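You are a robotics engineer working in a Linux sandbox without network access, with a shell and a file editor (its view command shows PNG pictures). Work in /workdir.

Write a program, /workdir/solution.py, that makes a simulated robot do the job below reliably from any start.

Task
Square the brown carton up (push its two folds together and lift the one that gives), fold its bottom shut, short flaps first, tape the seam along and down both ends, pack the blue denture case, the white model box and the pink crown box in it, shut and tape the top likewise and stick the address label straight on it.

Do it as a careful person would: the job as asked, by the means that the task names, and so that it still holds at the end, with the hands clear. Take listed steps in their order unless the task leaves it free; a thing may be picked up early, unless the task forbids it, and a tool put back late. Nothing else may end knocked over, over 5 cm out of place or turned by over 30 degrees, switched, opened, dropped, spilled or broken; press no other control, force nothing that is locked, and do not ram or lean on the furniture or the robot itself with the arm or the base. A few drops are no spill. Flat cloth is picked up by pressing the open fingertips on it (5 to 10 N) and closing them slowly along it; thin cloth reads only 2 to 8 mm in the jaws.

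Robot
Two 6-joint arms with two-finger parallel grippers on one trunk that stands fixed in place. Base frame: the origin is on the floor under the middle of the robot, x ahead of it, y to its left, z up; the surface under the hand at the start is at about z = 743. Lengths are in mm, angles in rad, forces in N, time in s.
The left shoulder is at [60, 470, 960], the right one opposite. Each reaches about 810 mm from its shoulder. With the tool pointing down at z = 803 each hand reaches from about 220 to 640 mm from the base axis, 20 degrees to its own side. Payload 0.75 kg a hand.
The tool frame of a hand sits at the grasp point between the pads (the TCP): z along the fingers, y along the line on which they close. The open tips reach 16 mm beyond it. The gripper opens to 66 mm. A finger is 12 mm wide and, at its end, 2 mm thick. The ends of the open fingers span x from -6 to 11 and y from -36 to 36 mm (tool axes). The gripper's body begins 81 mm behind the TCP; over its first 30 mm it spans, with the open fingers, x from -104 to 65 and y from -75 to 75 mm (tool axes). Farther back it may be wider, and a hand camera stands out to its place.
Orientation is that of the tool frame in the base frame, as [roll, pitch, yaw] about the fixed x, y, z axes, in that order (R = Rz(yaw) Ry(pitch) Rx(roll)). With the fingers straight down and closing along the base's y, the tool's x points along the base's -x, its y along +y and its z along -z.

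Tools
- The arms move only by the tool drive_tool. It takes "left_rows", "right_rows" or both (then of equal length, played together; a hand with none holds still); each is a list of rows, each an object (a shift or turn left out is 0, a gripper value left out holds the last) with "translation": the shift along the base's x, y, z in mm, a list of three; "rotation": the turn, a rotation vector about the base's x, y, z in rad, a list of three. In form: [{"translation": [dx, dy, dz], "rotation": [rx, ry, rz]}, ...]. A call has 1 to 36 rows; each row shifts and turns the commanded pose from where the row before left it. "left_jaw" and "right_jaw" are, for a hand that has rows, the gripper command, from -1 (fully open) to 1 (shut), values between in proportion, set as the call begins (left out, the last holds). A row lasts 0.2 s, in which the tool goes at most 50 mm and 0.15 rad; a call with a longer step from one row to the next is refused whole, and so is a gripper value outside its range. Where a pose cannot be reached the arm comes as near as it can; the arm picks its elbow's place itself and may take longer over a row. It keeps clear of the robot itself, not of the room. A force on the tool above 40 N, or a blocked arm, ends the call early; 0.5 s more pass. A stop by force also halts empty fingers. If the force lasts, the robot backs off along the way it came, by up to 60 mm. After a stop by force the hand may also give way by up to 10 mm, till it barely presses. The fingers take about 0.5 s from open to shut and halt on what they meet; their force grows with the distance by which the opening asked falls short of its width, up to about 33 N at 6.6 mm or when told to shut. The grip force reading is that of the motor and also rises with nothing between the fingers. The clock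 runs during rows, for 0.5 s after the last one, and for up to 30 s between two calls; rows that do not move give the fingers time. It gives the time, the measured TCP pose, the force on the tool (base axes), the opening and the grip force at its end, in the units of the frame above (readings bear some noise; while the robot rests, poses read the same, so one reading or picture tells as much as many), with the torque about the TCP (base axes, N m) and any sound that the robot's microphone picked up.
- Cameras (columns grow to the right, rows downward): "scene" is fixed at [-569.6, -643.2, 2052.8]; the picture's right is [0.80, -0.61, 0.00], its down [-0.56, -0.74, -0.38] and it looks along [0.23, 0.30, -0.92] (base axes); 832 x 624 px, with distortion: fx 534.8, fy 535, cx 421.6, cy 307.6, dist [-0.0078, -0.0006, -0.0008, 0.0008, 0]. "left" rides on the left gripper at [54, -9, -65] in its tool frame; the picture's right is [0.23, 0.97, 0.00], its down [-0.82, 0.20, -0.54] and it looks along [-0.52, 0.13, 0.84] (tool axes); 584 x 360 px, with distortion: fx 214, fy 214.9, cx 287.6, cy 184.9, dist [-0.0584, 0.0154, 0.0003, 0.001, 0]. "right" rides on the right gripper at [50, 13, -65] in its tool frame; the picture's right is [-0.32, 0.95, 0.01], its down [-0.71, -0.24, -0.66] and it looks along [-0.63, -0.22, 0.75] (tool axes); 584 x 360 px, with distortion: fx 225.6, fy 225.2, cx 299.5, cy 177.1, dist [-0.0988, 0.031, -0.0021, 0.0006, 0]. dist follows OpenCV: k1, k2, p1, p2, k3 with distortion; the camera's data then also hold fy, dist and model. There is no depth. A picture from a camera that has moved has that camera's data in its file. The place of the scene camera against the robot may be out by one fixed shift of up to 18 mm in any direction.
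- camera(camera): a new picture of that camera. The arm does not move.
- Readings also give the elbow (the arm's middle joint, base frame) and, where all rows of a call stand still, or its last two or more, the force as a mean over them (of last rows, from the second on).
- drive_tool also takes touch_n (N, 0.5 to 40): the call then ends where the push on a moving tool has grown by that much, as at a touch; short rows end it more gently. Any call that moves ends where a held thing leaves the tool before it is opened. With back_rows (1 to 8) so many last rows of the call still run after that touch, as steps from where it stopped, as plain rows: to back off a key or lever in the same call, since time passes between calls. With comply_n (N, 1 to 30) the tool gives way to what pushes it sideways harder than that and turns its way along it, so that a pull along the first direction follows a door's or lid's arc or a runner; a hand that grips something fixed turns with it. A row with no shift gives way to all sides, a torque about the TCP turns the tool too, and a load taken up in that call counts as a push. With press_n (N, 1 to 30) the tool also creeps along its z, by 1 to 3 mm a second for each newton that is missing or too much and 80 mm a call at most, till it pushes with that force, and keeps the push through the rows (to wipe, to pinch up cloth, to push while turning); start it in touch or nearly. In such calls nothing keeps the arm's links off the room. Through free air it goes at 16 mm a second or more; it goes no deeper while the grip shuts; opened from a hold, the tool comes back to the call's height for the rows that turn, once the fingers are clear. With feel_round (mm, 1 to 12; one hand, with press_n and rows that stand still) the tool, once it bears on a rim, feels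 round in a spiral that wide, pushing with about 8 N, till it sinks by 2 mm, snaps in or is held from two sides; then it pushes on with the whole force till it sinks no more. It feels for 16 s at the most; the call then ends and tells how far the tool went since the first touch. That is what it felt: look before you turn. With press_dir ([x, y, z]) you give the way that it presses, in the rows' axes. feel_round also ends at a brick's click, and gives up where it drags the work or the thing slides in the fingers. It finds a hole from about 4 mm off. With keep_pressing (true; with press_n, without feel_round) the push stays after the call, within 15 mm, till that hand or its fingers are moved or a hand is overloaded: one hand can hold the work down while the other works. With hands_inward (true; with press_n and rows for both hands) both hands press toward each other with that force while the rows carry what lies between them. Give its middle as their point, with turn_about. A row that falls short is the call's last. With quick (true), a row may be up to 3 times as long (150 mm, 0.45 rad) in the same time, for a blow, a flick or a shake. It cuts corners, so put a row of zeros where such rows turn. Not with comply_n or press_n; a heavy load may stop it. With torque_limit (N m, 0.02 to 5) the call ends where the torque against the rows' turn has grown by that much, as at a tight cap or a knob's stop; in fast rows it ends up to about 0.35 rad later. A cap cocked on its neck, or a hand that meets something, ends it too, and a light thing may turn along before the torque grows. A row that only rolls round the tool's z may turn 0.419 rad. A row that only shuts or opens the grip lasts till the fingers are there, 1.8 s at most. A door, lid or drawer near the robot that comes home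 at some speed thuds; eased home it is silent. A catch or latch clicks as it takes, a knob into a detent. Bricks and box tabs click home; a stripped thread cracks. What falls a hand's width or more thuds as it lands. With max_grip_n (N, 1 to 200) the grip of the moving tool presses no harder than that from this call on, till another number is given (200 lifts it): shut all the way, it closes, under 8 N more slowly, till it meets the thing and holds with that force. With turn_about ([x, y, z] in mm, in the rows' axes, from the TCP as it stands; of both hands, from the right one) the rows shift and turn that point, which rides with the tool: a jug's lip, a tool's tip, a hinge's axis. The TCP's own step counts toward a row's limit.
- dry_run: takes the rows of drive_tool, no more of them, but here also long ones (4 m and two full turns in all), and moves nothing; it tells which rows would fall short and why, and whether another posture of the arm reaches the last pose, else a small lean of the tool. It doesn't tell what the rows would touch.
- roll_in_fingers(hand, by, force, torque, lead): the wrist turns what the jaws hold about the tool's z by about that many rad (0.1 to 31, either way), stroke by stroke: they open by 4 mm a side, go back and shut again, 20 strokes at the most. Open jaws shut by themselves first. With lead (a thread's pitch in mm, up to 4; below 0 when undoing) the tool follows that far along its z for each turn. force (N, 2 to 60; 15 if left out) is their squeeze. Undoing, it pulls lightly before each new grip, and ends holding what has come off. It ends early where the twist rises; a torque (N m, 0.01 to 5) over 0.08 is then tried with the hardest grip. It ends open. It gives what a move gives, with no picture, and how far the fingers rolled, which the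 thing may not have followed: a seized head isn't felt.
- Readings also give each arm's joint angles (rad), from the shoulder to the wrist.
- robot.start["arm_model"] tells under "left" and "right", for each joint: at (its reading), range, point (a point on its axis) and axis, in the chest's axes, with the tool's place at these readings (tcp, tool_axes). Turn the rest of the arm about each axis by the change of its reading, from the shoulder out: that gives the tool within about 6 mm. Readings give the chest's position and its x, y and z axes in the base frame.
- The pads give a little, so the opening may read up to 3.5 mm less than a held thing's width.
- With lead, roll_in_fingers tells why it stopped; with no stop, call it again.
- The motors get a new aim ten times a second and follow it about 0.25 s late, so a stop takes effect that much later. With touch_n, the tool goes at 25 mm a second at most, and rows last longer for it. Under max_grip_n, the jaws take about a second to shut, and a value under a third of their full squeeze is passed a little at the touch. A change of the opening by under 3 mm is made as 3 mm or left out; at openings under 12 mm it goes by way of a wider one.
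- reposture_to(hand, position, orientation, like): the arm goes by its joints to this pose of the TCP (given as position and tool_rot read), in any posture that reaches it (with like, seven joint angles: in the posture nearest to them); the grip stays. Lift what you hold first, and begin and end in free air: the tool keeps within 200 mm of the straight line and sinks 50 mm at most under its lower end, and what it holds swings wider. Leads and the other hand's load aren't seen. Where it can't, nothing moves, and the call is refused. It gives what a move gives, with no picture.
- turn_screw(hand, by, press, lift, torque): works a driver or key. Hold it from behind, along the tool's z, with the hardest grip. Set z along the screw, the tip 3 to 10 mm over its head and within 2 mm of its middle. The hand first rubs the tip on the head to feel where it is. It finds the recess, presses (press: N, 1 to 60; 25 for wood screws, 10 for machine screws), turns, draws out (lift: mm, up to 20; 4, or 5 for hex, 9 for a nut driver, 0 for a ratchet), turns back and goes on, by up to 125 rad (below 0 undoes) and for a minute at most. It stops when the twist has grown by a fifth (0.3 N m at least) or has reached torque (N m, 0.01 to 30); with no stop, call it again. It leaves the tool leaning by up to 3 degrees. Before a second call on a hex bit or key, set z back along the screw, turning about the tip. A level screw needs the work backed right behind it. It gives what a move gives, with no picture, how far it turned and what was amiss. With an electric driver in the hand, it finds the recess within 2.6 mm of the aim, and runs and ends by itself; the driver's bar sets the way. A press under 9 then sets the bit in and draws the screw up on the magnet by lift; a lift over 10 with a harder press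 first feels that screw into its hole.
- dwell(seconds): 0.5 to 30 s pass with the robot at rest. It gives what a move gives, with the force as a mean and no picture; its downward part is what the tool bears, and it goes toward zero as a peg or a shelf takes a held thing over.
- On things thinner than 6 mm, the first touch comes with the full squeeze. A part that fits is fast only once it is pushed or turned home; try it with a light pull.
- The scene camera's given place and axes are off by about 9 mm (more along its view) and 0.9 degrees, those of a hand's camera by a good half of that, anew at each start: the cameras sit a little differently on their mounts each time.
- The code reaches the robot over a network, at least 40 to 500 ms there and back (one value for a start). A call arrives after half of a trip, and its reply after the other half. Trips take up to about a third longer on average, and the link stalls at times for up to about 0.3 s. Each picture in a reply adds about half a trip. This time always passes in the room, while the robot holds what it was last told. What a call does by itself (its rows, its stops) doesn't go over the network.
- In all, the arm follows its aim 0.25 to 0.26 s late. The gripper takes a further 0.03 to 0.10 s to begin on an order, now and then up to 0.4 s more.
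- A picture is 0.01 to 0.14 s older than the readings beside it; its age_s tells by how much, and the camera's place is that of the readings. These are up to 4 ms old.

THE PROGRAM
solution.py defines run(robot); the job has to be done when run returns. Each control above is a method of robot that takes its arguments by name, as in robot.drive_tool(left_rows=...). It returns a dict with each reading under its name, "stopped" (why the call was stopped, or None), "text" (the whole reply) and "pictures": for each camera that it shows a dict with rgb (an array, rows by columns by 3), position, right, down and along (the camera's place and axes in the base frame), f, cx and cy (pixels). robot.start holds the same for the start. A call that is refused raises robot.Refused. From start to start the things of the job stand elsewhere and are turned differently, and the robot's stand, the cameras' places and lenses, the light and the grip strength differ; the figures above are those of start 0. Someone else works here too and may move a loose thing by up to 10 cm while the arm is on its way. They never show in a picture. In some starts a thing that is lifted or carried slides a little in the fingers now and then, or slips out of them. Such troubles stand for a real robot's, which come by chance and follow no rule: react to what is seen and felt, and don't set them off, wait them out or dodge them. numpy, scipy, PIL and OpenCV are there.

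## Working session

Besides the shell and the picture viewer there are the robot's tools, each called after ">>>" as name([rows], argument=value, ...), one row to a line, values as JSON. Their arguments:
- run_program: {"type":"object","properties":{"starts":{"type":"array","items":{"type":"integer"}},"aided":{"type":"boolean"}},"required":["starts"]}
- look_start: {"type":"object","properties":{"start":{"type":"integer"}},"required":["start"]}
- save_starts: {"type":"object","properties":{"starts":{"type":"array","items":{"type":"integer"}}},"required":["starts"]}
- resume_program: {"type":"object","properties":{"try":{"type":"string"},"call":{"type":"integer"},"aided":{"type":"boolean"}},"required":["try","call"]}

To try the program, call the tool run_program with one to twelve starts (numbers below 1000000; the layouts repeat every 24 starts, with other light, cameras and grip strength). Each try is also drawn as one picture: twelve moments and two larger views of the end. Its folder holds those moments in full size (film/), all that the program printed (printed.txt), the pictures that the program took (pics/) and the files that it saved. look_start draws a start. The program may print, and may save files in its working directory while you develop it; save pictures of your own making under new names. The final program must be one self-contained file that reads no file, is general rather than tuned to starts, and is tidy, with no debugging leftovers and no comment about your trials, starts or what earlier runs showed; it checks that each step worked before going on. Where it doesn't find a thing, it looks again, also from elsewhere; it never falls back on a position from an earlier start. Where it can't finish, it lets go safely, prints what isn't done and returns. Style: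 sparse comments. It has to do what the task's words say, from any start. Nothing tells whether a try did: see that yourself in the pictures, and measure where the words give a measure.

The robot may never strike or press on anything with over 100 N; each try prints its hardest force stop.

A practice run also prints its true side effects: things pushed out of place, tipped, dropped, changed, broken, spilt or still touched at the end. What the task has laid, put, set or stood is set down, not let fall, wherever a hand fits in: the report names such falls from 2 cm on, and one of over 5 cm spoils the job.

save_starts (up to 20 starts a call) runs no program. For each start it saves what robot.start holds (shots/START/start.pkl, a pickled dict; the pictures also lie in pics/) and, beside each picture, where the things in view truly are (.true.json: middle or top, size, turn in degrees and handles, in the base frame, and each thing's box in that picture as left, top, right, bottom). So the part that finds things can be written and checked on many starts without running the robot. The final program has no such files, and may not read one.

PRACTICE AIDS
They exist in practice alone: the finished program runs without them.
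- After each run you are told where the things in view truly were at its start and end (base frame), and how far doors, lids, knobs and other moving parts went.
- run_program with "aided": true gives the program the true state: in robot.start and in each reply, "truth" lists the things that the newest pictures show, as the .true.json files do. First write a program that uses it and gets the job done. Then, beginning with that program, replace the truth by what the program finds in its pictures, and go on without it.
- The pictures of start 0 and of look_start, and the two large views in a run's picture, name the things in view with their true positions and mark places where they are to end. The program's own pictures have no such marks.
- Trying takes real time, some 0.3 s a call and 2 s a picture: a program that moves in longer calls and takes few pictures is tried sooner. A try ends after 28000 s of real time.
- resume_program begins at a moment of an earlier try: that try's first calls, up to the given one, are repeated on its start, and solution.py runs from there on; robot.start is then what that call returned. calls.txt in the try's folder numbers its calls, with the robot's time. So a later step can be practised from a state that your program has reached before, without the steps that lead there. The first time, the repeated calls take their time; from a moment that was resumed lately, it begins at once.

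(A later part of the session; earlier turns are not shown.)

```bash
cd /workdir && cat src/c_view.py src/d_fit.py
```

```text
# ---------------------------------------------------------------- cameras

HUES = {'blue': (212, 18, 0.3), 'green': (158, 22, 0.25), 'pink': (335, 22, 0.18), 'red': (0, 17, 0.42), 'brown': (34, 15, 0.27)}


class View:
    """An undistorted picture from a hand's camera, with the parts that the robot covers masked."""

    def __init__(self, rig, arm, picture):
        self.arm, self.q = arm, arm.raw_q
        R = Rotation.from_matrix(np.column_stack([picture[k] for k in ('right', 'down', 'along')])).as_matrix()
        self.mount = arm.fk(self.q).inv() @ Pose(picture['position'], R)
        self.focus, self.centre = vec(picture['f'], picture.get('fy', picture['f'])), vec(picture['cx'], picture['cy'])
        K = np.vstack([np.column_stack([np.diag(self.focus), self.centre]), UP])
        rgb = np.asarray(picture['rgb'], np.uint8)
        self.size = rgb.shape[1::-1]
        grid = cv2.initUndistortRectifyMap(K, vec(*picture.get('dist', np.zeros(5))), None, K, self.size, cv2.CV_32FC2)[0]
        self.rgb = cv2.remap(rgb, grid, None, cv2.INTER_CUBIC, borderMode=cv2.BORDER_REPLICATE)
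        self.place()
        self.clear = np.zeros(rgb.shape[:2], np.uint8)
        self.clear[3:-3, 3:-3] = 1
        tip, root = (vec(*itertools.product(*ranges)) for ranges in (((-8, 13), (-2, 5), (18,)), ((-38, 25), (-2, 27), (-50,))))
        for side in (-1, 1):
            finger = (np.linspace(tip, root, 12).reshape(-1, 3) + EY * arm.width / 2) * vec(1, side, 1)
            pixels, depth = self.project(arm.pose @ finger)
            cv2.fillConvexPoly(self.clear, cv2.convexHull(pixels[depth > 8].astype(np.int32)), 0)
        balls = rig.other(arm).balls(rig.other(arm).q)
        balls = np.delete(balls, np.arange(len(rig.other(arm).load)) + 2 * len(FINGER) + len(PALM), 0)
        for pixel, depth, radius in zip(*self.project(balls[:, :3]), balls[:, 3]):
            if depth > radius + 20:
                cv2.circle(self.clear, tuple(map(int, pixel)), int(1.25 * radius * self.focus[0] / depth), 0, -1)

    def place(self):
        self.pose = self.arm.fk(self.q + self.arm.offset) @ self.mount @ self.arm.eye

    def project(self, points):
        c = (points - self.pose.p) @ self.pose.R
        return c[..., :2] / np.maximum(c[..., 2:], 1e-2) * self.focus + self.centre, c[..., 2]

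    def pick(self, image, points):
        """The image's values at the points, and which of them are in sight."""
        pixels = self.project(points)[0].astype(np.float32)
        shape, pixels = pixels.shape[:-1], pixels.reshape(len(pixels), -1, 2)
        return (cv2.remap(image, pixels, None, cv2.INTER_LINEAR).reshape(shape + image.shape[2:]),
                cv2.remap(self.clear, pixels, None, cv2.INTER_NEAREST).reshape(shape) > 0)

    @cached_property
    def tone(self):
        """Brightness and two colour differences, all logarithmic."""
        r, g, b = cv2.split(np.log(cv2.GaussianBlur(self.rgb.astype(np.float32), None, 0.6) + 12))
        return np.dstack([(r + g + b) / 3, 2 * (r - g), 1.5 * (g - b)])

    def mask(self, colour):
        hue, saturation, value = cv2.split(cv2.cvtColor((self.rgb / self.arm.white).astype(np.float32), cv2.COLOR_RGB2HSV))
        if colour == 'white':
            return (saturation < np.where(hue > 150, 0.2, 0.12)) & (value > 0.6)
        middle, spread, least = HUES[colour]
        return (abs(wrap(hue - middle, 360)) < spread) & (saturation > least) & (value > 0.25)

    @cached_property
    def lines(self):
        """For twelve directions, at half size: how much an edge across that direction stands out nearby."""
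        slope = slopes(cv2.GaussianBlur(self.tone, None, 0.8))
        floor = 2 * np.median(np.sqrt(slope[0] + slope[2]))
        maps = [cv2.dilate(ridges(slope, 15 * k, floor) * self.clear, np.ones((3, 3))) for k in range(12)]
        maps = np.array([cv2.pyrDown(m) for m in maps])
        return (maps - maps.mean(0)).astype(np.float16)


def slopes(image):
    u, v = np.gradient(image, axis=(1, 0))
    return (u * u).sum(-1), (u * v).sum(-1), (v * v).sum(-1)


def ridges(slope, angle, floor):
    c, s = float(cosd(angle)), float(sind(angle))
    across = c * c * slope[0] + 2 * c * s * slope[1] + s * s * slope[2]
    ridge = np.maximum(np.sqrt(abs(across)) - 1.7 * np.sqrt(abs(slope[0] + slope[2] - across)), 0)
    return ridge / (ridge + floor + 1e-4)


def tie_points(views):
    """Points that three or more views share, and rows of view, point and normalised picture position."""
    sift, found = cv2.SIFT_create(900, contrastThreshold=0.012, enable_precise_upscale=True), []
    for view in views:
        keys, marks = sift.detectAndCompute(cv2.cvtColor(view.rgb, cv2.COLOR_RGB2GRAY), cv2.erode(view.clear, np.ones((9, 9))))
        marks = np.zeros((0, 128)) if marks is None else np.sqrt(marks / marks.sum(1, keepdims=True))
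        uv = (np.reshape([k.pt for k in keys], (-1, 2)) - view.centre) / view.focus
        found.append((uv, marks, unit(np.column_stack([uv, np.ones(len(uv))])) @ view.pose.R.T))
    uv, marks, rays = zip(*found)
    first, links = np.cumsum([0] + [len(u) for u in uv]), [np.zeros((0, 2), int)]
    for i, j in itertools.combinations([i for i in range(len(views)) if len(uv[i]) > 15], 2):
        normals = unit(np.cross(rays[i], views[i].pose.p - views[j].pose.p))
        alike = marks[i] @ marks[j].T * (abs(normals @ rays[j].T) < 0.15)
        mate = alike.argmax(1)
        second, best = np.sqrt(np.maximum(2 - 2 * np.partition(alike, -2)[:, -2:], 0)).T
        own = np.flatnonzero((best < 0.78 * second) & (best < 0.5) & (alike.argmax(0)[mate] == np.arange(len(mate))))
        if len(own) >= 14:
            agree = cv2.findEssentialMat(uv[i][own], uv[j][mate[own]], np.eye(3), cv2.RANSAC, 0.999, 1 / 220)[1]
            if agree is not None and agree.sum() >= 13:
                links.append(np.column_stack([own + first[i], mate[own] + first[j]])[agree.ravel() > 0])
    links, uv, rays = np.vstack(links), np.vstack(uv), np.vstack(rays)
    group = connected_components(sparse.coo_matrix((np.ones(len(links)), links.T), (len(uv),) * 2), directed=False)[1]
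    camera = np.repeat(np.arange(len(views)), np.diff(first))
    origins = np.array([v.pose.p for v in views])[camera]
    points, seen = [], []
    for label in np.flatnonzero(np.bincount(group) >= 3):
        own = np.flatnonzero(group == label)
        across = np.eye(3) - rays[own, :, None] * rays[own, None]
        point = np.linalg.lstsq(across.sum(0), np.einsum('nij,nj->i', across, origins[own]), rcond=None)[0]
        sight = point - origins[own]
        if len(set(camera[own])) >= 0.8 * len(own) and (unit(sight) * rays[own]).sum(1).min() > np.cos(0.14) \
                and 100 < norm(sight, axis=1).min() < 1000:
            seen += [(camera[i], len(points), *uv[i]) for i in own]
            points.append(point)
    return np.reshape(points, (-1, 3)), np.reshape(seen, (-1, 4))


def calibrate(arms, views):
    """Finds the joint offsets and the seats of arms and cameras by bundle adjustment. Returns the points that fit well."""
    points, seen = tie_points(views)
    if len(points) < 40:
        raise Failed('the pictures share too little to calibrate the arms')
    camera, point = seen[:, :2].T.astype(int)
    spread = np.concatenate([rad([0.7, 0.4, 0.4, 1.8, 1.3, 2.4]), [3] * 6, rad([0.3] * 3)])

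    def cameras(x):
        for arm, v in zip(arms, x.reshape(2, -1) * spread):
            arm.adjust(v[:6], v[6:9], Pose(v[9:12], turn(v[12:])))
        for view in views:
            view.place()
        return np.array([v.pose.p for v in views]), np.array([v.pose.R for v in views])

    def blocks(values, columns, count):
        shape = (values.shape[1] * len(values), values.shape[2] * count)
        return sparse.bsr_matrix((values, columns, np.arange(len(values) + 1)), shape=shape).tocsr()

    x = np.zeros(2 * len(spread))
    for k in range(18):
        moved = [cameras(x + d) for d in np.eye(len(x)) * 1e-3]
        C, R = cameras(x)
        D = np.array([np.hstack([c - C, turn_of(r @ R.transpose(0, 2, 1))]).ravel() for c, r in moved]).T * 1e3
        sight = points[point] - C[camera]
        local = np.einsum('nij,ni->nj', R[camera], sight)
        uv = local[:, :2] / local[:, 2:]
        miss = (uv - seen[:, 2:]) * 220
        weight = 1 / np.hypot(max(0.5, 12 * 0.65 ** k), norm(miss, axis=1))
        P = np.concatenate([np.tile(np.eye(2), (len(uv), 1, 1)), -uv[:, :, None]], 2)
        P = P * (220 * weight / local[:, 2])[:, None, None] @ R[camera].transpose(0, 2, 1)
        Jc = blocks(np.concatenate([-P, np.cross(P, sight[:, None])], 2), camera, len(views))
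        Jp = blocks(P, point, len(points))
        V = np.tile(np.eye(3) * 1e-4, (len(points), 1, 1))
        np.add.at(V, point, P.transpose(0, 2, 1) @ P)
        doubt = np.linalg.inv(V)
        V, W, r = blocks(doubt, np.arange(len(points)), len(points)), Jc.T @ Jp, (miss * weight[:, None]).ravel()
        H = D.T @ (Jc.T @ Jc - W @ V @ W.T).toarray() @ D + np.eye(len(x))
        step = -np.linalg.solve(H, D.T @ (Jc.T @ r - W @ (V @ (Jp.T @ r))) + x)
        x += step
        points -= (V @ (Jp.T @ r + W.T @ (D @ step))).reshape(-1, 3)
    cameras(x)
    return points[(np.bincount(point, norm(miss, axis=1) < 1) >= 3) & (np.trace(doubt, axis1=1, axis2=2) < 60)]


def balance(arm, views):
    """Takes the brightest of the nearly grey things in an arm's views for white."""
    pixels = np.vstack([view.rgb[::3, ::3].reshape(-1, 3) for view in views if view.arm is arm])
    pixels = pixels[pixels.max(1) < 250]
    arm.white = np.median(pixels[pixels.min(1) >= np.percentile(pixels.min(1), 98.5)], axis=0)


def looking(target, bearing, slope, distance, roll=0):
    """A tool pose whose camera sees the target past the fingers."""
    R = pointing(90 - slope, bearing, roll)
    return Pose(target - R[:, 2] * distance, R @ ry(18)) @ Pose(-CAMERA)


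# ---------------------------------------------------------------- fitting blocks to pictures

class Outline:
    """The edges of shape(x), a list of blocks. The parameters x begin with a position and a yaw."""

    def __init__(self, shape, x, views, screens=(), step=8):
        self.shape, self.views, self.screens = shape, views, list(screens)
        self.samples = [block.edges(step) for block in shape(x)]

    def points(self, blocks):
        return np.vstack([b.pose @ (s[:, 0] * b.size / 2) for b, s in zip(blocks, self.samples)])

    def seen(self, x):
        """For each view: the numbers, places, pixels and normals of the samples in sight."""
        blocks = self.shape(x)
        points = self.points(blocks)
        along, facing = np.vstack([s[:, 1:] @ b.pose.R.T for b, s in zip(blocks, self.samples)]).transpose(1, 0, 2)
        for view in self.views:
            rays = unit(points - view.pose.p)
            own = np.flatnonzero(view.pick(view.clear, points)[1] & (abs((rays * facing).sum(1)) < 0.13)
                                 & (abs((rays * along).sum(1)) < 0.96))
            for block in blocks + self.screens:
                own = own[~block.hides(view.pose.p, points[own])]
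            if len(own) > 5:
                pixels = view.project(points[own])[0]
                yield view, own, points[own], pixels, unit(view.project(points[own] + along[own])[0] - pixels)[:, ::-1] * (1, -1)

    @staticmethod
    def support(view, pixels, normals):
        column, row = np.moveaxis(np.clip(pixels / 2 + 0.5, 0, np.array(view.lines.shape[:0:-1]) - 1).astype(int), -1, 0)
        return view.lines[np.rint(heading(normals.T) / 15).astype(int) % 12, row, column].sum(-1, dtype=float) - 0.06 * len(normals)

    def score(self, x):
        return sum(self.support(view, pixels, normals) for view, _, _, pixels, normals in self.seen(x))

    def sweep(self, x, reach, turns, keep=3):
        """The best few of all shifts within reach at each of the turns."""
        shifts = grid((-reach, -reach), (reach + 1, reach + 1), 4, 0)
        scores = np.zeros((len(turns),) + shifts.shape[:2])
        for score, yaw in zip(scores, turns):
            for view, _, points, _, normals in self.seen(changed(x, 3, x[3] + yaw)):
                score += self.support(view, view.project(points[::2] + shifts[:, :, None])[0], normals[::2])
        peaks = sorted(np.argwhere(scores == ndimage.maximum_filter(scores, 5)), key=lambda p: -scores[tuple(p)])
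        return [np.concatenate([x[:3] + shifts[i, j], [x[3] + turns[k]], x[4:]]) for k, i, j in peaks[:keep]]

    def scan(self, x, index, values):
        return max((changed(x, index, v) for v in values), key=self.score)

    def refine(self, x, spread, widths=(3, 2, 1.5, 1, 1, 0.8)):
        """Draws the edges to those in the pictures. Returns x and the share of the samples that lie on one."""
        start, spread, share = x, np.array(spread, float), 0
        free = np.flatnonzero(spread)
        offsets = np.arange(-7, 7.1, 0.5)
        for width in widths:
            nearby = np.array([self.points(self.shape(changed(x, i, x[i] + 0.1))) for i in free])
            H, g, hits = np.diag(spread[free] ** -2.0), (start - x)[free] / spread[free] ** 2, [[False]]
            for view, own, _, pixels, normals in self.seen(x):
                across = pixels[:, None] + offsets[:, None] * normals[:, None]
                profile = sum(cv2.remap(view.tone, (across + t * normals[:, None, ::-1] * (1, -1)).astype(np.float32),
                                        None, cv2.INTER_LINEAR) for t in (-1.5, 0, 1.5)) / 3
                slope = norm(profile[:, 2:] - profile[:, :-2], axis=-1)
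                before, here, after = slope[:, :-2], slope[:, 1:-1], slope[:, 2:]
                place = offsets[2:-2] + 0.25 * (after - before) / np.maximum(2 * here - before - after, 1e-6)
                clearness = (here >= np.maximum(before, after)) * here ** 2 / (here ** 2 + 0.03 ** 2)
                weight = clearness * np.exp(-0.5 * (place / width) ** 2)
                weight /= weight.sum(1, keepdims=True) + 0.3
                J = ((view.project(nearby[:, own])[0] - pixels) * normals).sum(-1) * 10
                H += J * weight.sum(1) @ J.T / width ** 2
                g += J @ (weight * place).sum(1) / width ** 2
                hits.append(((clearness > 0.4) & (abs(place) < 1)).any(1))
            x, share = changed(x, free, x[free] + np.linalg.solve(H, g)), np.concatenate(hits).mean()
        return x, share


def changed(x, index, value):
    x = np.array(x, float)
    x[index] = value
    return x


def grid(low, high, cell, z):
    return np.stack(np.meshgrid(np.arange(low[0], high[0], cell), np.arange(low[1], high[1], cell), [float(z)]), -1)[:, :, 0]


def vote(views, points, colour):
    """The share of the views in which each point has the colour."""
    values, seen = zip(*(view.pick(view.mask(colour).astype(np.float32), points) for view in views))
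    return (np.array(values) * seen).sum(0) / (np.sum(seen, 0) + 0.03 * len(views))


def match(points, marks, yaws):
    """Where on a level grid a pattern fits best. Its marks are lines, each with a map that is high along them."""
    cell, best = points[0, 1, 0] - points[0, 0, 0], (-1, None)
    for yaw in yaws:
        score = 1
        for lines, layer in marks:
            dots = np.vstack([np.linspace(a, b, int(norm(vec(*a) - b)) + 1) for a, b in lines]) @ rz(yaw)[:2, :2].T / cell
            half = int(abs(dots).max()) + 1.5
            kernel = np.histogram2d(dots[:, 1], dots[:, 0], np.arange(-half, half + 1))[0] / len(dots)
            layer = (layer(yaw) if callable(layer) else layer).astype(np.float32)
            score = score * cv2.filter2D(layer, -1, kernel, borderType=cv2.BORDER_CONSTANT)
        if score.max() > best[0]:
            best = score.max(), Pose(points.reshape(-1, 3)[score.argmax()], rz(yaw))
    return best[1], abs(best[0]) ** (1 / len(marks))


def loop(corners):
    return list(zip(corners, np.roll(corners, 1, 0)))


def oblong(length, width, y=0):
    return loop(vec((1, 1), (1, -1), (-1, -1), (-1, 1)) * (length / 2, width / 2) + (0, y))


def circle(radius):
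    return loop([rz(a)[:2, 0] * radius for a in range(0, 360, 30)])


def rim_points(half_length, half_width):
    return np.vstack([np.linspace((*a, 0), (*b, 0), 9)[1:] for a, b in oblong(2 * half_length, 2 * half_width)])
```

```bash
cd /workdir && cat src/e_things.py src/f_bench.py
```

```text
# ---------------------------------------------------------------- the things

BENCH = 743
LENGTH, WIDTH, HEIGHT, FLAP, BOARD = 200, 140, 91, 71, 4
SIDES = LEFT, RIGHT, NEAR, FAR = range(4)


def frame(x):
    return Pose(x[:3], rz(x[3]))


class Carton:
    """Its x holds the point of the table under its middle, its yaw, its skew and the angles of the four flaps
    that are up or, while it lies, toward the robot. Its length runs from the left arm to the right one."""
    name = 'carton'

    def __init__(self):
        self.x, self.lying, self.lower = None, True, 0

    def middle(self, x):
        if self.lying:
            return frame(x) @ Pose(UP * (WIDTH / 2 * cosd(x[4]) + BOARD), rx(90))
        return frame(x).raised(HEIGHT / 2 + (BOARD / 2 if self.lower else FLAP))

    @property
    def rim(self):
        return self.middle(self.x).raised(HEIGHT / 2)

    @property
    def flaps(self):
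        return self.x[5:]

    def blocks(self, x):
        across, pose, blocks = rz(-x[4]) @ EY * WIDTH / 2, self.middle(x), []
        for side, wall in enumerate((Pose(-EX * LENGTH / 2, rz(180 - x[4])), Pose(EX * LENGTH / 2, rz(-x[4])),
                                     Pose(-across, rz(-90)), Pose(across, rz(90)))):
            wall = pose @ wall @ Pose(EX * BOARD / 2)
            length, top = (WIDTH, HEIGHT / 2 - 3.5) if side < NEAR else (LENGTH, HEIGHT / 2)
            blocks.append(Block(wall, (BOARD, length, 2 * top)))
            for end, angle in ((1, x[5 + side]), (-1, self.lower)):
                hinge = wall @ Pose(UP * end * top, ry(-end * angle))
                blocks.append(Block(hinge.ahead(end * FLAP / 2), (BOARD, length - 6, FLAP)))
        return blocks

    def find(self, views, area, floor):
        if self.x is None or self.x[4] > 85:
            return self.find_flat(views, area, floor)
        outline, found = Outline(self.blocks, self.x, views, step=12), []
        for x in outline.sweep(self.x, 44, range(-15, 16, 3)):
            x = outline.scan(x, 4, x[4] + np.arange(-16, 17, 2))
            for side in () if self.lying else SIDES:
                x = outline.scan(x, 5 + side, np.arange(max(x[5 + side] - 36, -15), min(x[5 + side] + 36, 96), 3))
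            found.append(outline.refine(x, (8, 8, 0.3, 4, 4) + (0 if self.lying else 6,) * 4))
        return max(found, key=lambda f: outline.score(f[0]))

    def find_flat(self, views, area, floor):
        creases = [((-170, y), (170, y)) for y in (-115, -44, 44, 115)]
        folds = [((x, -115), (x, 115)) for x in (-170, 170)] + [((x, 45 * s), (x, 115 * s)) for x in (-34, -26) for s in (-1, 1)]
        found = []
        for z in (-2, 8, 18) if self.x is None else (9,):
            points = grid(*area, 4, floor + z)
            tones, seen = zip(*(view.pick(view.tone, points) for view in views))
            seen = ndimage.binary_erosion(seen, np.ones((1, 3, 3)))[..., None]
            u, v = ((g * seen).sum(0) / (seen.sum(0) + 0.1 * len(views)) for g in np.gradient(tones, axis=(2, 1)))
            slope = [(a * b).sum(-1).astype(np.float32) for a, b in ((u, u), (u, v), (v, v))]
            found.append(match(points, [(folds, lambda yaw: ridges(slope, yaw, 0.02)),
                                        (creases, lambda yaw: ridges(slope, yaw + 90, 0.02))], range(-170, 10, 2)))
        pose, _ = max(found, key=lambda f: f[1])
        x = vec(*pose.raised(-10).p, pose.yaw, 88, 0, 0, 0, 0)
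        return Outline(self.blocks, x, views, step=16).refine(x, (9, 9, 9 if self.x is None else 0.3, 3))


class Box:
    """One of the things to pack. Its x holds the middle of its bottom, its yaw and its size."""

    def __init__(self, name, size, colour, patch_colour, patch):
        self.name, self.size, self.colour, self.patch_colour, self.patch = name, vec(*size), colour, patch_colour, patch
        self.x = None

    def blocks(self, x):
        length, width, y = self.patch * x[[4, 5, 5]]
        return [Block(frame(x).raised(x[6] / 2), x[4:7]), Block(frame(x) @ Pose((0, y, x[6])), (length, width, 0))]

    def find(self, views, area, floor):
        points, (length, width, y) = grid(*area, 2.5, floor + self.size[2]), self.patch * self.size[[0, 1, 1]]
        body = vote(views, points, self.colour)
        pose, score = match(points, [(oblong(0.8 * length, 0.6 * width, y), vote(views, points, self.patch_colour)),
                                     (oblong(0.85 * self.size[0], 0.75 * self.size[1] - y, -y / 2), body),
                                     (oblong(*self.size[:2] + 20), 1 - body)], range(0, 360 if y else 180, 6))
        x = vec(*pose.p[:2], floor, pose.yaw, *self.size)
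        outline = Outline(self.blocks, x, nearest(views, pose.p), step=5)
        x, share = outline.refine(outline.sweep(x, 4, range(-12, 13, 4))[0], (5, 5, 0.3, 6, 3, 2, 2), (2, 1.5, 1, 0.8, 0.8))
        return x, min(score, share)


class Label:
    """The label on its feeder; its x axis leads from the free end to the feeder."""
    name = 'address label'
    x = None

    @staticmethod
    def blocks(x):
        return [Block(frame(x), (114, 76, 0)), Block(frame(x) @ Pose(-3 * EX), (20, 62, 0))]

    @property
    def feeder(self):
        return Block(frame(self.x) @ Pose((32, 0, -38)), (110, 120, 74))

    def find(self, views, area, floor):
        points = grid(*area, 3, floor + 75)
        white = vote(views, points, 'white')
        pose, score = match(points, [(oblong(12, 54), vote(views, points, 'red')), (oblong(104, 68), white),
                                     (oblong(134, 96), 1 - white)], range(-90, 90, 4))
        x = vec(*pose.p, pose.yaw)
        x, share = Outline(self.blocks, x, nearest(views, pose.p)).refine(x, (5, 5, 3, 4))
        return x, min(score, share)


class Gun:
    """The tape gun. Its origin is the middle of the roller, x leads from the handle to it and z out of the hub."""
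    name = 'tape gun'
    hub = vec(-106, 60, 1)
    parts = (Drum(Pose(hub), (110, 110, 50)), Drum(Pose(hub), (76, 76, 50.2)), Drum(Pose(), (23, 23, 52)),
             Block(Pose((-233, 36, 0)), (126, 21, 29)))
    x = None

    def pose(self, x):
        return frame(x) @ Pose(-self.hub)

    def blocks(self, x):
        return [self.pose(x) @ part for part in self.parts]

    def find(self, views, area, floor):
        points = grid(*area, 4, floor + 54)
        red = vote(views, points, 'red')
        pose, score = match(points, [(circle(28), red), (circle(47), vote(views, points, 'brown')), (circle(66), 1 - red),
                                     ([((-180, -24), (-75, -24))], vote(views, points - 18 * UP, 'red'))], range(0, 360, 4))
        x = vec(*pose.p[:2], floor + 29, pose.yaw)
        outline = Outline(self.blocks, x, nearest(views, pose.p))
        x, share = outline.refine(outline.sweep(x, 8, range(-12, 13, 2))[0], (5, 5, 2, 4))
        return x, min(score, share)


def nearest(views, point, count=8):
    return sorted((v for v in views if v.pick(v.clear, point[None])[1][0]), key=lambda v: norm(v.pose.p - point))[:count]


# ---------------------------------------------------------------- the bench

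SURVEY = ((330, 400, 1040, 0, 0, 0), (300, 260, 1000, 10, 0, -50), (290, 130, 1060, 5, -10, 0),
          (330, 20, 1020, 20, -50, -25), (420, 130, 1050, 15, -85, 0), (440, 300, 1060, 25, -85, 30),
          (400, 180, 1040, 50, -90, 170), (350, 20, 1060, 45, -25, 150), (340, 260, 1050, 45, -10, 160))
AREA = (130, -720), (820, 470)
SURE = 0.4


def choose(options, margin, enough=8, most=60):
    """The first option with enough margin, or else the best one."""
    best = -np.inf, None
    for option in itertools.islice(options, most):
        best = max(best, (margin(option), option), key=lambda b: b[0])
        if best[0] >= enough:
            break
    return best[::-1]


class Bench(Rig):
    """Knows where the things are and where there is room for them."""

    def __init__(self, robot):
        super().__init__(robot)
        self.carton, self.gun, self.label = Carton(), Gun(), Label()
        self.boxes = [Box('blue denture case', (81, 54, 38), 'blue', 'white', (0.65, 0.47, 0)),
                      Box('white model box', (78, 54, 46), 'white', 'green', (1, 0.3, 0.35)),
                      Box('pink crown box', (45, 36, 25), 'pink', 'white', (0.74, 0.45, 0))]
        self.floor, self.space = BENCH, None
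        self.things['table'] = [span((0, -1000, 0), (1000, 1000, BENCH + 160)), span((570, -1000, 0), (1000, 1000, BENCH + 290))]

    def both(self, way):
        """The values of way for the carton's left end (-1) and its right end (1), by arm."""
        return {self.left: way(-1), self.right: way(1)}

    def pictures(self, *arms):
        self.note(self.robot.dwell(seconds=0.5), [])
        return [View(self, arm, self.robot.camera(camera=arm.name)['pictures'][arm.name]) for arm in arms]

    def station(self, arm, x=300, y=480, z=1060, tilt=0, bearing=0, roll=0):
        self.reach({arm: [Pose((x, y * arm.side, z), pointing(tilt, bearing * arm.side, roll * arm.side))]})

    def tour(self, shift):
        views = []
        for arm in self.arms:
            self.station(self.other(arm))
            for station in SURVEY:
                self.station(arm, *station + shift * vec(20, -40, 15, 0, 10, 15))
                views += self.pictures(arm)
        return views

    def survey(self):
        things = [self.carton, self.gun, self.label] + self.boxes
        views = [View(self, arm, self.robot.start['pictures'][arm.name]) for arm in self.arms]
        for attempt in range(2):
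            views += self.tour(attempt)
            cloud = calibrate(self.arms, views)
            for arm in self.arms:
                balance(arm, views)
            for thing in things:
                if self.accept(thing, *thing.find(views[-20:], AREA, self.floor)) and thing is self.carton:
                    self.floor = thing.x[2]
            missing = [thing.name for thing in things if thing.x is None]
            if not missing:
                break
        else:
            raise Failed('not found: ' + ', '.join(missing))
        self.things['feeder'] = [self.label.feeder]
        self.things['table'] = [span((0, -1000, 0), (1000, 1000, self.floor))]
        cloud = np.column_stack([cloud, np.full(len(cloud), 20)])
        self.things['clutter'] = [cloud[(clearance(cloud[:, None], self.around()) > 0) & (cloud[:, 2] < self.floor + 290)]]
        self.map_table(views)

    def accept(self, thing, x, score):
        if score > SURE:
            self.put(thing, x)
        return score > SURE

    def put(self, thing, x):
        thing.x, self.things[thing.name] = x, thing.blocks(x)

    def map_table(self, views):
        points, bare, seen = grid(*AREA, 5, self.floor), 0, 0
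        border = frame(self.carton.x) @ rim_points(195, 140)
        for view in views:
            tones, inside = view.pick(view.tone, border)
            if inside.mean() > 0.4:
                tone, inside_all = view.pick(cv2.blur(view.tone, (3, 3)), points)
                bare += inside_all & (norm((tone - np.median(tones[inside], axis=0)) / (0.4, 0.14, 0.14), axis=-1) < 1)
                seen += inside_all
        covers = [block for thing in self.boxes + [self.carton, self.gun] for block in self.things[thing.name]]
        free = (bare > 0.35 * seen) | (np.min([block.distance(points) for block in covers], axis=0) < 12)
        free = ndimage.binary_opening(ndimage.binary_closing(free, iterations=2), iterations=2)
        self.space = 5 * (ndimage.distance_transform_edt(free) - ndimage.distance_transform_edt(~free))

    def elbow_room(self, points, *but):
        """How far points on the table lie from the things on it."""
        balls = np.concatenate([points + 15 * UP, np.zeros(points.shape[:-1] + (1,))], -1)
        return clearance(balls[..., None, :], self.around('table', 'clutter', *but))

    def table_room(self, points):
        column, row = np.moveaxis((points[..., :2] - AREA[0]) / 5, -1, 0)
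        return ndimage.map_coordinates(self.space, [row, column], order=1, cval=-99)

    def spots(self, cost, yaws, cell=20):
        """Frames on the table, the cheapest first. The cost gets a function that places points in all frames."""
        cells = grid((240, -320), (640, 300), cell, self.floor).reshape(-1, 1, 3)
        costs = np.array([cost(lambda points: cells + np.reshape(points, (-1, 3)) @ rz(yaw).T, yaw) for yaw in yaws])
        for k, i in zip(*np.unravel_index(np.argsort(costs, axis=None), costs.shape)):
            yield Pose(cells[i, 0], rz(yaws[k]))

    def margin(self, ways, *but, gap=None):
        return min(arm.plan(poses, self.around(*but), gap)[0] for arm, poses in ways.items())

    def look(self, target, arms, distance, attempt=0):
        for arm in arms:
            others = self.around() + [self.other(arm).balls(self.other(arm).q)]
            bearing = heading(target - arm.shoulder) + arm.side * (0, 35, -30)[attempt % 3]
            options = (looking(target, bearing + arm.side * b, slope, distance + more)
                       for more in (0, 50, 100, 170) for b in (0, 25, -25) for slope in (58, 48, 38))
            self.reach({arm: [choose(options, lambda pose: arm.plan([pose], others, OPEN)[0], 20)[0]]}, OPEN)
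        return self.pictures(*arms)

    def locate(self, thing, arms=None, height=0, distance=300, reach=150):
        """Looks at a thing anew, from further sides until it is found."""
        views = []
        for attempt in range(3):
            views += self.look(thing.x[:3] + UP * height, arms or self.arms, distance + 30 * attempt, attempt)
            if len(views) > 1 and self.accept(thing, *thing.find(views, (thing.x - reach, thing.x + reach), self.floor)):
                return views
        raise Failed(f'the {thing.name} is not to be seen')

    def locate_carton(self):
        return self.locate(self.carton, height=1.3 * (self.carton.middle(self.carton.x).p[2] - self.floor), distance=330, reach=300)
```

```bash
cd /workdir && cat src/g_square.py src/h_fold.py src/i_tape.py src/y_job.py src/z_dev.py
```

```text
# ---------------------------------------------------------------- squaring

def beyond(value, limit, scale):
    return (np.maximum(value - limit, 0) / scale) ** 2


def inward(end, tilt, swing=0):
    """A tool that comes from one end of the carton and, if swung, from the robot's side."""
    return pointing(tilt, 90 + end * (90 - swing))


def fold_pose(flat, end, slope=0, slide=0, back=0, lift=0):
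    """Fingertips at a fold of the lying carton whose end walls have risen to the slope."""
    if end > 0:
        return flat @ tip_at((30 + slide + back + WIDTH * cosd(slope), 0, lift + max(7.6, 3 + WIDTH * sind(slope))),
                             inward(end, 20), -2)
    tilt = np.interp(slope, (35, 50, 65, 85), (20, 25, 33, 47))
    return flat @ tip_at((slide - back - 170, 0, lift + 10 * sind(tilt) - 0.5), inward(end, tilt), -2)


RISE = ((24, 0, 13), (36, 0.12, 9), (50, 0.33, 7), (65, 0.62, 5), (85, 1, 3.5))


class Squaring(Bench):
    def squaring_ways(self, flat, slide):
        ways = self.both(lambda e: [fold_pose(flat, e, back=7, lift=70), fold_pose(flat, e, back=7)]
                         + [fold_pose(flat, e, slope, part * slide) for slope, part, _ in RISE])
        ways[self.right] += [fold_pose(flat, 1, slope, slide) for slope in (110, 135)]
        return ways

    def squaring_margin(self, option):
        ways = self.squaring_ways(*option)
        spring = max(norm(arm.spring(arm.ik(way[1])[0], option[0].R[:, 0] * 16)) for arm, way in ways.items())
        return min(self.margin(ways, 'carton', 'table', gap=30) + 4, 60 - spring)

    def squaring_cost(self, placed, yaw):
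        moved = norm(placed(rim_points(170, 115)) - frame(self.carton.x) @ rim_points(170, 115), axis=-1).mean(1)
        left, right = (norm((placed((x, 0, 0)) - arm.shoulder)[:, 0, :2], axis=1) for arm, x in zip(self.arms, (-170, 170)))
        return (moved / 60 + beyond(left, 560, 60) + beyond(right, 410, 40) + ((yaw + 85) / 25) ** 2
                + beyond(-self.table_room(placed(rim_points(185, 85) + 30 * EY)).min(1), 0, 6)
                + beyond(-self.elbow_room(placed(rim_points(170, 115)), 'carton').min(1), -10, 8)
                + beyond(-self.elbow_room(placed(rim_points(215, 25)), 'carton').min(1), -10, 12))

    def slide_flat(self, goal):
        """Draws the flat carton over the table under the fingertips of both hands."""
        start = frame(self.carton.x)
        stages, hands = filled([start, goal], 25, 0.15), {}
        way = lambda hand: [(start @ hand).ahead(-70)] + [stage @ hand for stage in stages]
        for arm in self.arms:
            end = -arm.side
            options = (tip_at((-65 + 85 * end, 0, 10 + 2 * end), inward(end, tilt, swing), 8)
                       for tilt in (20, 30, 40) for swing in (0, 30, 60, -25))
            hands[arm] = choose(options, lambda hand: self.margin({arm: way(hand)}, 'carton', 'table', gap=60), 10)[0]
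        self.reach({arm: way(hand) for arm, hand in hands.items()}, 60)
        self.move({arm: (start @ hand).raised(10) for arm, hand in hands.items()})
        self.move({arm: start @ hand for arm, hand in hands.items()}, 4, pushes=self.both(lambda e: -5 * UP), hold=1)
        self.move({arm: [s @ hand for s in stages] for arm, hand in hands.items()}, 8, hold=2,
                  pushes={arm: 2.5 * unit((goal @ hand).p - (start @ hand).p) - 5 * UP for arm, hand in hands.items()})
        self.press(self.both(lambda e: -3 * UP))
        self.lift(70)
        self.put(self.carton, vec(*goal.p, goal.yaw, *self.carton.x[4:]))

    def make_room(self):
        """Brings the flat carton to where both hands can push its folds. Returns how far it may slide as it rises."""
        for attempt in range(4):
            here = frame(self.carton.x)
            (_, slide), margin = choose(((here, s) for s in (120, 80, 40)), self.squaring_margin, 6)
            if margin >= 6 - 3 * attempt or attempt == 3:
                break
            options = ((spot, s) for spot in self.spots(self.squaring_cost, range(-110, -40, 8), 15) for s in (120, 60))
            (goal, _), better = choose(options, self.squaring_margin, 10, 80)
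            if better < margin + 3:
                break
            self.slide_flat(goal)
            self.locate_carton()
        return slide

    def unfold(self, slide, notch):
        """Pushes the folds together and lifts the right one. Tells whether it gave."""
        left, right = self.arms
        flat = frame(self.carton.x)
        along = flat.R[:, 0]
        self.reach(self.squaring_ways(flat, slide), 30)
        self.move(self.both(lambda e: fold_pose(flat, e, back=7, lift=16)))
        self.settle(left, right)
        self.move(self.both(lambda e: fold_pose(flat, e, back=7, lift=-2.6 * (e + 1))), 4,
                  pushes=self.both(lambda e: -4 * UP), hold=2)
        level = {e: flat.raised(arm.pose.p[2] - fold_pose(flat, e).p[2] + notch * (e > 0)) for e, arm in ((-1, left), (1, right))}
        folds = lambda *how, **more: self.both(lambda e: fold_pose(level[e], e, *how, **more))
        self.move(folds(back=7), 4, pushes=self.both(lambda e: NONE))
        self.settle(right, within=0.6)
        self.move(folds(back=-1), 2)
        self.press({left: 17 * along - 2 * UP, right: -15 * along}, 3)
        shut = norm(right.pose @ (-2, 0, 16) - left.pose @ (-2, 0, 16))
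        for slope, part, force in RISE:
            diagonal = flat.R @ vec(LENGTH + WIDTH * cosd(slope), 0, WIDTH * sind(slope))
            push = unit(diagonal) * force
            if not part:
                self.move({right: right.goal.raised(20)}, 5)
            self.move(folds(slope, part * slide), 7, pushes={left: push * (1, 1, 0), right: -push})
            apart = norm(right.pose @ (-2, 0, 16) - left.pose @ (-2, 0, 16))
            trace('unfold', slope, round(shut, 1), round(apart - norm(diagonal), 1), (flat.R.T @ right.lag).round())
            if self.stopped or slope > 30 and abs(apart - norm(diagonal)) > 9:
                self.move({right: folds(slide=part * slide)[right]} if slope < 40 else {}, 7, pushes=self.both(lambda e: NONE))
                self.move({arm: arm.goal.shifted(-12 * arm.side * along) for arm in self.arms}, 4, gaps=self.both(lambda e: 40))
                self.lift(90)
                return False
        for slope, down, over in ((88, 10, 2), (100, 9, 2.5), (115, 7, 2.5), (136, 4, 3.5), (120, 3, 1.5), (105, 3, 1), (90, 3, 0)):
            self.move({right: folds(slope, slide)[right]}, 10, hold=2 * (slope in (88, 136)),
                      pushes={right: flat.R @ ry(-slope) @ vec(-down, 0, over)})
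            if slope == 88:
                self.move({left: folds(85, slide, 15, 8)[left]}, 5, pushes={left: NONE})
                self.move({left: [folds(85, slide, 50, 140)[left], folds(85, slide, 230, 190)[left]]})
        self.move({right: [right.goal.ahead(-15), right.goal.ahead(-70)]}, 10, pushes={right: NONE})
        self.put(self.carton, vec(*flat @ (slide - 70, 0, 0), flat.yaw, 0, 0, 0, 0, 0))
        return True

    def square(self):
        self.locate_carton()
        for notch in (4.2, 5.4, 3.0, 4.2, 6.5, 2.0):
            gave = self.unfold(self.make_room(), notch)
            self.locate_carton()
            if gave:
                return
        raise Failed('the folds do not give')


# ---------------------------------------------------------------- turning over and folding

def clamp_pose(middle, end, grip, out=0):
    y, z, roll, first, last = grip
    tilt = last + (first - last) * middle.R[2, 2] ** 2
    return middle @ tip_at((end * (104 + out + 5 * sind(tilt)), y, z), rx(roll) @ inward(end, 90 - tilt), 3)


def short_flap_pose(rim, end, angle, off=0):
    tilt = np.clip(108 - angle, 30, 82)
    point = vec(102 * end, 0, -3.5) + ry(-end * angle) @ vec(end * (2 + off), 0, 50)
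    return rim @ tip_at(point, inward(end, tilt), 3 + 5 * np.clip((tilt + angle - 90) / 4, -1, 1))


def pinch_pose(rim, end, angle, up=4, back=0, inset=0):
    """Fingers astride the foot of a long flap, the inner one on the short flap."""
    return (rim @ Pose((66 * end, (72 - inset) * end, 0), rx(end * angle)) @ tip_at(up * UP, inward(end, 47))).ahead(-back)


def long_flap_pose(rim, end, side, angle, off=0):
    """The back of a finger against a long flap."""
    point = vec(20 * end, 72 * side, 0) + rx(side * angle) @ vec(0, side * (2 + off), 55 - angle / 7)
    tilt = np.interp(norm((rim @ (EY * 72 * side) - SHOULDER * (1, -end, 1))[:2]), (680, 750), (40, 56))
    return rim @ tip_at(point + EY * side * 9 * min(1, 2.5 * cosd(angle)), inward(end, tilt, 10 * (side < 0)), 8)


def long_flap_push(rim, side, angle):
    return rim.R @ rx(side * angle) @ EY * -side


def tent_pose(rim, z):
    return rim @ tip_at((-72, 0, z + 2), inward(-1, 36), 8)


class Folding(Bench):
    def turning_ways(self, spot, grip):
        carton = self.carton
        height = carton.middle(carton.x).p[2] - self.floor
        near, far = HEIGHT / 2 + FLAP * (carton.flaps[NEAR] < 45), HEIGHT / 2 + FLAP * (not carton.lower)
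        bulk = span((0, -74, -far - 1), (0, 74, near + 1)).corners @ rx(90 * carton.lying).T
        start = frame(carton.x) @ Pose(EX * sind(carton.x[4]) * grip[carton.lying])
        stages = []
        for t, lift in [(0, 12), (0, 55)] + [(t, 55) for t in np.linspace(0, 1, 7)[1:]] + [(1, 12), (1, 0)]:
            stage = start.toward(spot, t) @ Pose(R=rx(-90 * t))
            stages.append(stage.raised(lift - (bulk @ stage.R[2]).min()))
        start = start.raised(height)
        return self.both(lambda e: [clamp_pose(start, e, grip, 25).raised(60), clamp_pose(start, e, grip, 14)]
                         + [clamp_pose(stage, e, grip) for stage in [start] + stages]
                         + [clamp_pose(stages[-1], e, grip, 18), clamp_pose(stages[-1], e, grip, 35).raised(90)])

    def turn_over(self, spots, later=lambda spot: 99):
        """Takes the carton between both hands and gives it a quarter turn away from the robot."""
        carton = self.carton
        y, z = (-38, 5) if not carton.lying else (-19, 38) if carton.lower else (-5, 38)
        grips = [(y, z, roll + 14 * (y == -19), *tilts) for tilts in ((12, 12), (20, 20), (15, 0)) for roll in (45, 60)]
        way_for = lambda spot: choose((self.turning_ways(spot, g) for g in grips), lambda w: self.margin(w, 'carton', gap=60))
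        spot, margin = choose(spots, lambda s: m if (m := later(s)) < 0 else min(m, way_for(s)[1]))
        ways, _ = way_for(spot)
        trace('turn to', spot.p[:2], round(spot.yaw), round(margin))
        self.reach(ways, 60)
        self.move({arm: way[1] for arm, way in ways.items()})
        self.settle(*self.arms, within=2)
        self.move({arm: way[2] for arm, way in ways.items()}, 5)
        for first, last in ((2, 2), (3, 5), (6, 8), (9, 11), (12, 12)):
            squeeze = 4.5 * unit(ways[self.right][last].p - ways[self.left][last].p)
            self.move({arm: way[first:last + 1] for arm, way in ways.items()}, 6 if first == last else 15, hold=2 * (first == last),
                      pushes=self.both(lambda e: -e * squeeze))
        self.press(self.both(lambda e: NONE))
        self.move({arm: way[13:] for arm, way in ways.items()}, 15)
        if not carton.lying:
            carton.lower = 90
        carton.lying = not carton.lying
        self.put(carton, vec(*spot.p, spot.yaw, carton.x[4] * (not carton.lower), 0, 0, 0, 0))
        self.locate_carton()

    def folding_ways(self, rim, sides=1):
        return [self.both(lambda e: [short_flap_pose(rim, e, 0, 35)] + [short_flap_pose(rim, e, a) for a in (0, 45, 90, 135)]),
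                self.both(lambda e: [pinch_pose(rim, e, 0).raised(100)] + [pinch_pose(rim, e, a) for a in (0, 45)]),
                self.both(lambda e: [long_flap_pose(rim, e, sides * e, 20, 25).ahead(-60)]
                          + [long_flap_pose(rim, e, sides * e, a) for a in (20, 90)])]

    def fold_short_flaps(self, deepest):
        rim = self.carton.rim
        self.reach(self.folding_ways(rim)[0], 62)
        self.move(self.both(lambda e: short_flap_pose(rim, e, 0, 10)))
        self.settle(*self.arms, within=2)
        self.move(self.both(lambda e: short_flap_pose(rim, e, 0)), 5)
        for angles in np.linspace(0, deepest, 13)[1:].reshape(6, 2):
            self.move(self.both(lambda e: [short_flap_pose(rim, e, a) for a in angles]), 7,
                      pushes=self.both(lambda e: rim.R @ ry(-e * angles[1]) @ EX * -3 * e))
        self.move(self.both(lambda e: [short_flap_pose(rim, e, a, 3) for a in np.linspace(deepest, 75, 4)]), 10,
                  pushes=self.both(lambda e: NONE))
        self.lift(90)
        self.put(self.carton, changed(self.carton.x, [5 + LEFT, 5 + RIGHT], 0.56 * deepest - 8))
        self.locate_carton()

    def shove(self, poses, ways, force):
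        """Moves soft arms against a springy flap, adding force until they arrive. Returns that force."""
        self.move(poses, 7, pushes={arm: way * force for arm, way in ways.items()})
        for _ in range(3):
            lag = np.mean([arm.lag @ way for arm, way in ways.items()])
            if abs(lag) < 3 or self.stopped:
                break
            force = np.clip(force + 0.8 * lag / np.mean([arm.spring(arm.goal_q, way) @ way for arm, way in ways.items()]), 0, 10)
            self.press({arm: way * force for arm, way in ways.items()}, 1)
        trace('shove', round(force, 1), round(lag))
        return force

    def start_long_flaps(self):
        """Holds the short flaps down while the long ones are bent over them, and creases the near one."""
        left, right = self.arms
        rim = self.carton.rim
        pinch = lambda *how, **more: self.both(lambda e: pinch_pose(rim, e, *how, **more))
        self.reach(self.folding_ways(rim)[1], 30)
        self.move(pinch(0, 84, 6, 3))
        self.settle(left, right)
        self.move(pinch(0, 22, 7, 3), 12)
        self.move(pinch(0, inset=3), 8, pushes=self.both(lambda e: -4 * UP))
        self.move(pinch(0), gaps=self.both(lambda e: 0), hold=3, max_grip_n=200)
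        self.move(self.both(lambda e: [pinch_pose(rim, e, a) for a in (25, 47)]), spin=0.07)
        self.move({left: pinch(22)[left]}, pushes={left: NONE})
        self.jaws({left: 20}, 2)
        self.move({left: pinch(22, 100, 10)[left]}, 20)
        self.move({left: [long_flap_pose(rim, -1, -1, 20, 30).ahead(-50).raised(15), long_flap_pose(rim, -1, -1, 20, 12)]}, gaps={left: 14})
        force = 4
        for angle in (40, 65, 88):
            force = self.shove({left: long_flap_pose(rim, -1, -1, angle)}, {left: long_flap_push(rim, -1, angle)}, force + 1)
        self.move({left: [long_flap_pose(rim, -1, -1, 50, 20).ahead(-back) for back in (0, 90)]}, 12, pushes={left: NONE})
        self.move({right: pinch(22)[right]}, pushes={right: NONE})
        self.jaws({right: 20}, 2)
        self.move({right: pinch(22, 100, 10)[right]}, 20)
        self.put(self.carton, vec(*self.carton.x[:5], 80, 80, 44, 22))
        self.locate_carton()

    def crease_long_flaps(self):
        rim, force = self.carton.rim, 4
        sides, _ = choose((1, -1), lambda k: self.margin(self.folding_ways(rim, k)[2], 'carton'), 12)
        rest = {-sides: self.carton.flaps[NEAR], sides: self.carton.flaps[FAR]}
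        self.reach(self.folding_ways(rim, sides)[2], 14)
        self.move(self.both(lambda e: long_flap_pose(rim, e, sides * e, rest[e], 14)))
        for part in (0.15, 0.45, 0.75, 1):
            angles = {e: a + part * (88 - a) for e, a in rest.items()}
            force = self.shove(self.both(lambda e: long_flap_pose(rim, e, sides * e, angles[e])),
                               self.both(lambda e: long_flap_push(rim, sides * e, angles[e])), force + 0.7)
        self.move(self.both(lambda e: long_flap_pose(rim, e, sides * e, 50, 20)), 12, pushes=self.both(lambda e: NONE))
        self.lift(50)
        self.put(self.carton, vec(*self.carton.x[:5], 85, 85, 44, 44))
        self.locate_carton()


# ---------------------------------------------------------------- taping

def gun_grip(slant):
    """The hand in the gun's frame when the gun has swung that far in the fingers."""
    return Pose(vec(-236, 36, -4) - pointing(slant) @ vec(0, 0, 13), pointing(slant))


def gun_pose(rim, x, z, nose, y=0):
    """The gun with its roller at x and z in the plane of the seam, its nose swung from down toward the right end."""
    return rim @ Pose((x, y, z), ry(90 - nose) @ rx(-90))


def rest_pose(rim, z=0):
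    return rim @ tip_at((-20, -56, z + 2), inward(-1, 45, 45), 8)


class Taping(Bench):
    def taping_ways(self, rim):
        stroke = ((-135, -38, -8), (-114, 12, -8), (30, 10, -30), (128, 10, -70), (114, -40, -75), (215, -30, -60))
        return [{self.left: [tent_pose(rim, 60), tent_pose(rim, 0)], self.right: [gun_pose(rim, *s) @ gun_grip(138) for s in stroke]},
                {self.left: [rest_pose(rim, 60), rest_pose(rim)]}]


# ---------------------------------------------------------------- the job

class Job(Squaring, Folding, Taping):
    def work_cost(self, placed, yaw):
        left, right = (norm((placed(NONE) - arm.shoulder)[:, 0, :2], axis=1) for arm in self.arms)
        return (beyond(left, 620, 60) + beyond(right, 500, 35) + ((yaw + 72) / 15) ** 2
                + beyond(-self.table_room(placed(rim_points(104, 74))).min(1), -35, 8)
                + beyond(-self.elbow_room(placed(rim_points(104, 74)), 'carton').min(1), -45, 12))

    def work_spots(self):
        return self.spots(self.work_cost, range(-100, -40, 8))

    def stand_on_top(self):
        def later(spot):
            rim = spot.raised(HEIGHT + FLAP)
            return min(self.margin(ways, 'carton') for ways in self.folding_ways(rim) + self.taping_ways(rim))
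        self.turn_over(self.work_spots(), later)

import pickle, time, os, sys, traceback
np.set_printoptions(precision=1, suppress=True, linewidth=170)
class Spy:
    def __init__(s, robot, n=0, T=None):
        s.r = robot; s.start = robot.start; s.Refused = robot.Refused; s.n = n; s.T = T or {}; s.now = {}; s.fresh = set(); s.t0 = time.time()
        s.note(robot.start); s.last = robot.start; s.file = open('log.txt', 'w')
    def note(s, o):
        if o.get('truth') is not None:
            s.now = {t['name']: t for t in o['truth']}; s.T.update(s.now); s.fresh |= set(s.now)
    def log(s, *a): print('#%d' % s.n, *a, file=s.file, flush=True)
    def __getattr__(s, name):
        if name.startswith('__'): raise AttributeError(name)
        def f(**kw):
            s.n += 1
            try: o = getattr(s.r, name)(**kw)
            except s.Refused as e:
                s.log('REFUSED', name, e); raise
            s.note(o)
            if name in ('drive_tool', 'reposture_to'):
                s.last = o; s.fresh = set()
                extra = [l for l in o['text'].split('\n') if l and not l.startswith(('left_', 'right_', 'left joints', 'right joints', 'chest', 'time', 'stops so far'))]
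                if extra: s.log('  ', ' | '.join(extra)[:200])
            return o
        return f
    def state(s):
        out = []
        for n, t in s.now.items():
            if 'carton' in n and 'leaflet' not in n and 'inside' not in n and t.get('size', [0])[0] < 250:
                n = ''.join('k' if w == 'back' else w[0] for w in n.split()[2:] if w != 'flap') or 'C'
                if n in ('kw', 'rw') or abs(t.get('now', 9)) < 2: continue
                out.append('%s=%d' % (n, t['now']) if 'now' in t else '%s=%s y%d t%d' % (n, [int(v) for v in t['centre']], t['yaw'], t['tilt']))
        return ' '.join(sorted(out))
class Pk(pickle.Pickler):
    def persistent_id(s, o):
        if isinstance(o, type) and globals().get(o.__name__) is o and o is not Rotation: return o.__name__
        if isinstance(o, Spy): return '@robot'
class Un(pickle.Unpickler):
    def persistent_load(s, n): return globals().get('spy') if n == '@robot' else globals()[n]
def dump(o, name):
    with open(name, 'wb') as f: Pk(f, 4).dump(o)
def undump(name): return Un(open(name, 'rb')).load()
def trace(*a): print(globals().get('spy') and spy.n, *a, flush=True)
View.__getstate__ = lambda s: {k: v for k, v in s.__dict__.items() if k not in ('tone', 'lines')}
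def instrument():
    acc, pic = Bench.accept, Bench.pictures
    def accept(s, thing, x, score):
        if s.space is not None or score < .5: trace('see', thing.name.split()[0], ' '.join('%.0f' % v for v in x), '%.2f' % score, spy.state() if thing is s.carton else '')
        return acc(s, thing, x, score)
    def pictures(s, *arms):
        v = pic(s, *arms); spy.now = {k: spy.T[k] for k in spy.fresh}
        if s.space is not None: dump((s, v, spy.now), 'v%d.pkl' % spy.n)
        return v
    Bench.accept, Bench.pictures = accept, pictures
def dev(robot, steps, state=None):
    global spy
    spy = Spy(robot); instrument()
    if state: job, spy.n, spy.T = undump('/workdir/runs/%s.pkl' % state)
    else: job = Job(spy)
    for step in steps.split():
        try: eval('job.' + step + '()' * ('(' not in step))
        except Failed as e: trace('FAILED', step, e, [f.name + ':%d' % f.lineno for f in traceback.extract_tb(e.__traceback__)[2:]]); dump((job, spy.n, spy.T), 'fail.pkl'); break
        dump((job, spy.n, spy.T), '%d.pkl' % spy.n); trace('==', step, 'cpu %.0f' % time.process_time())
    return job
```

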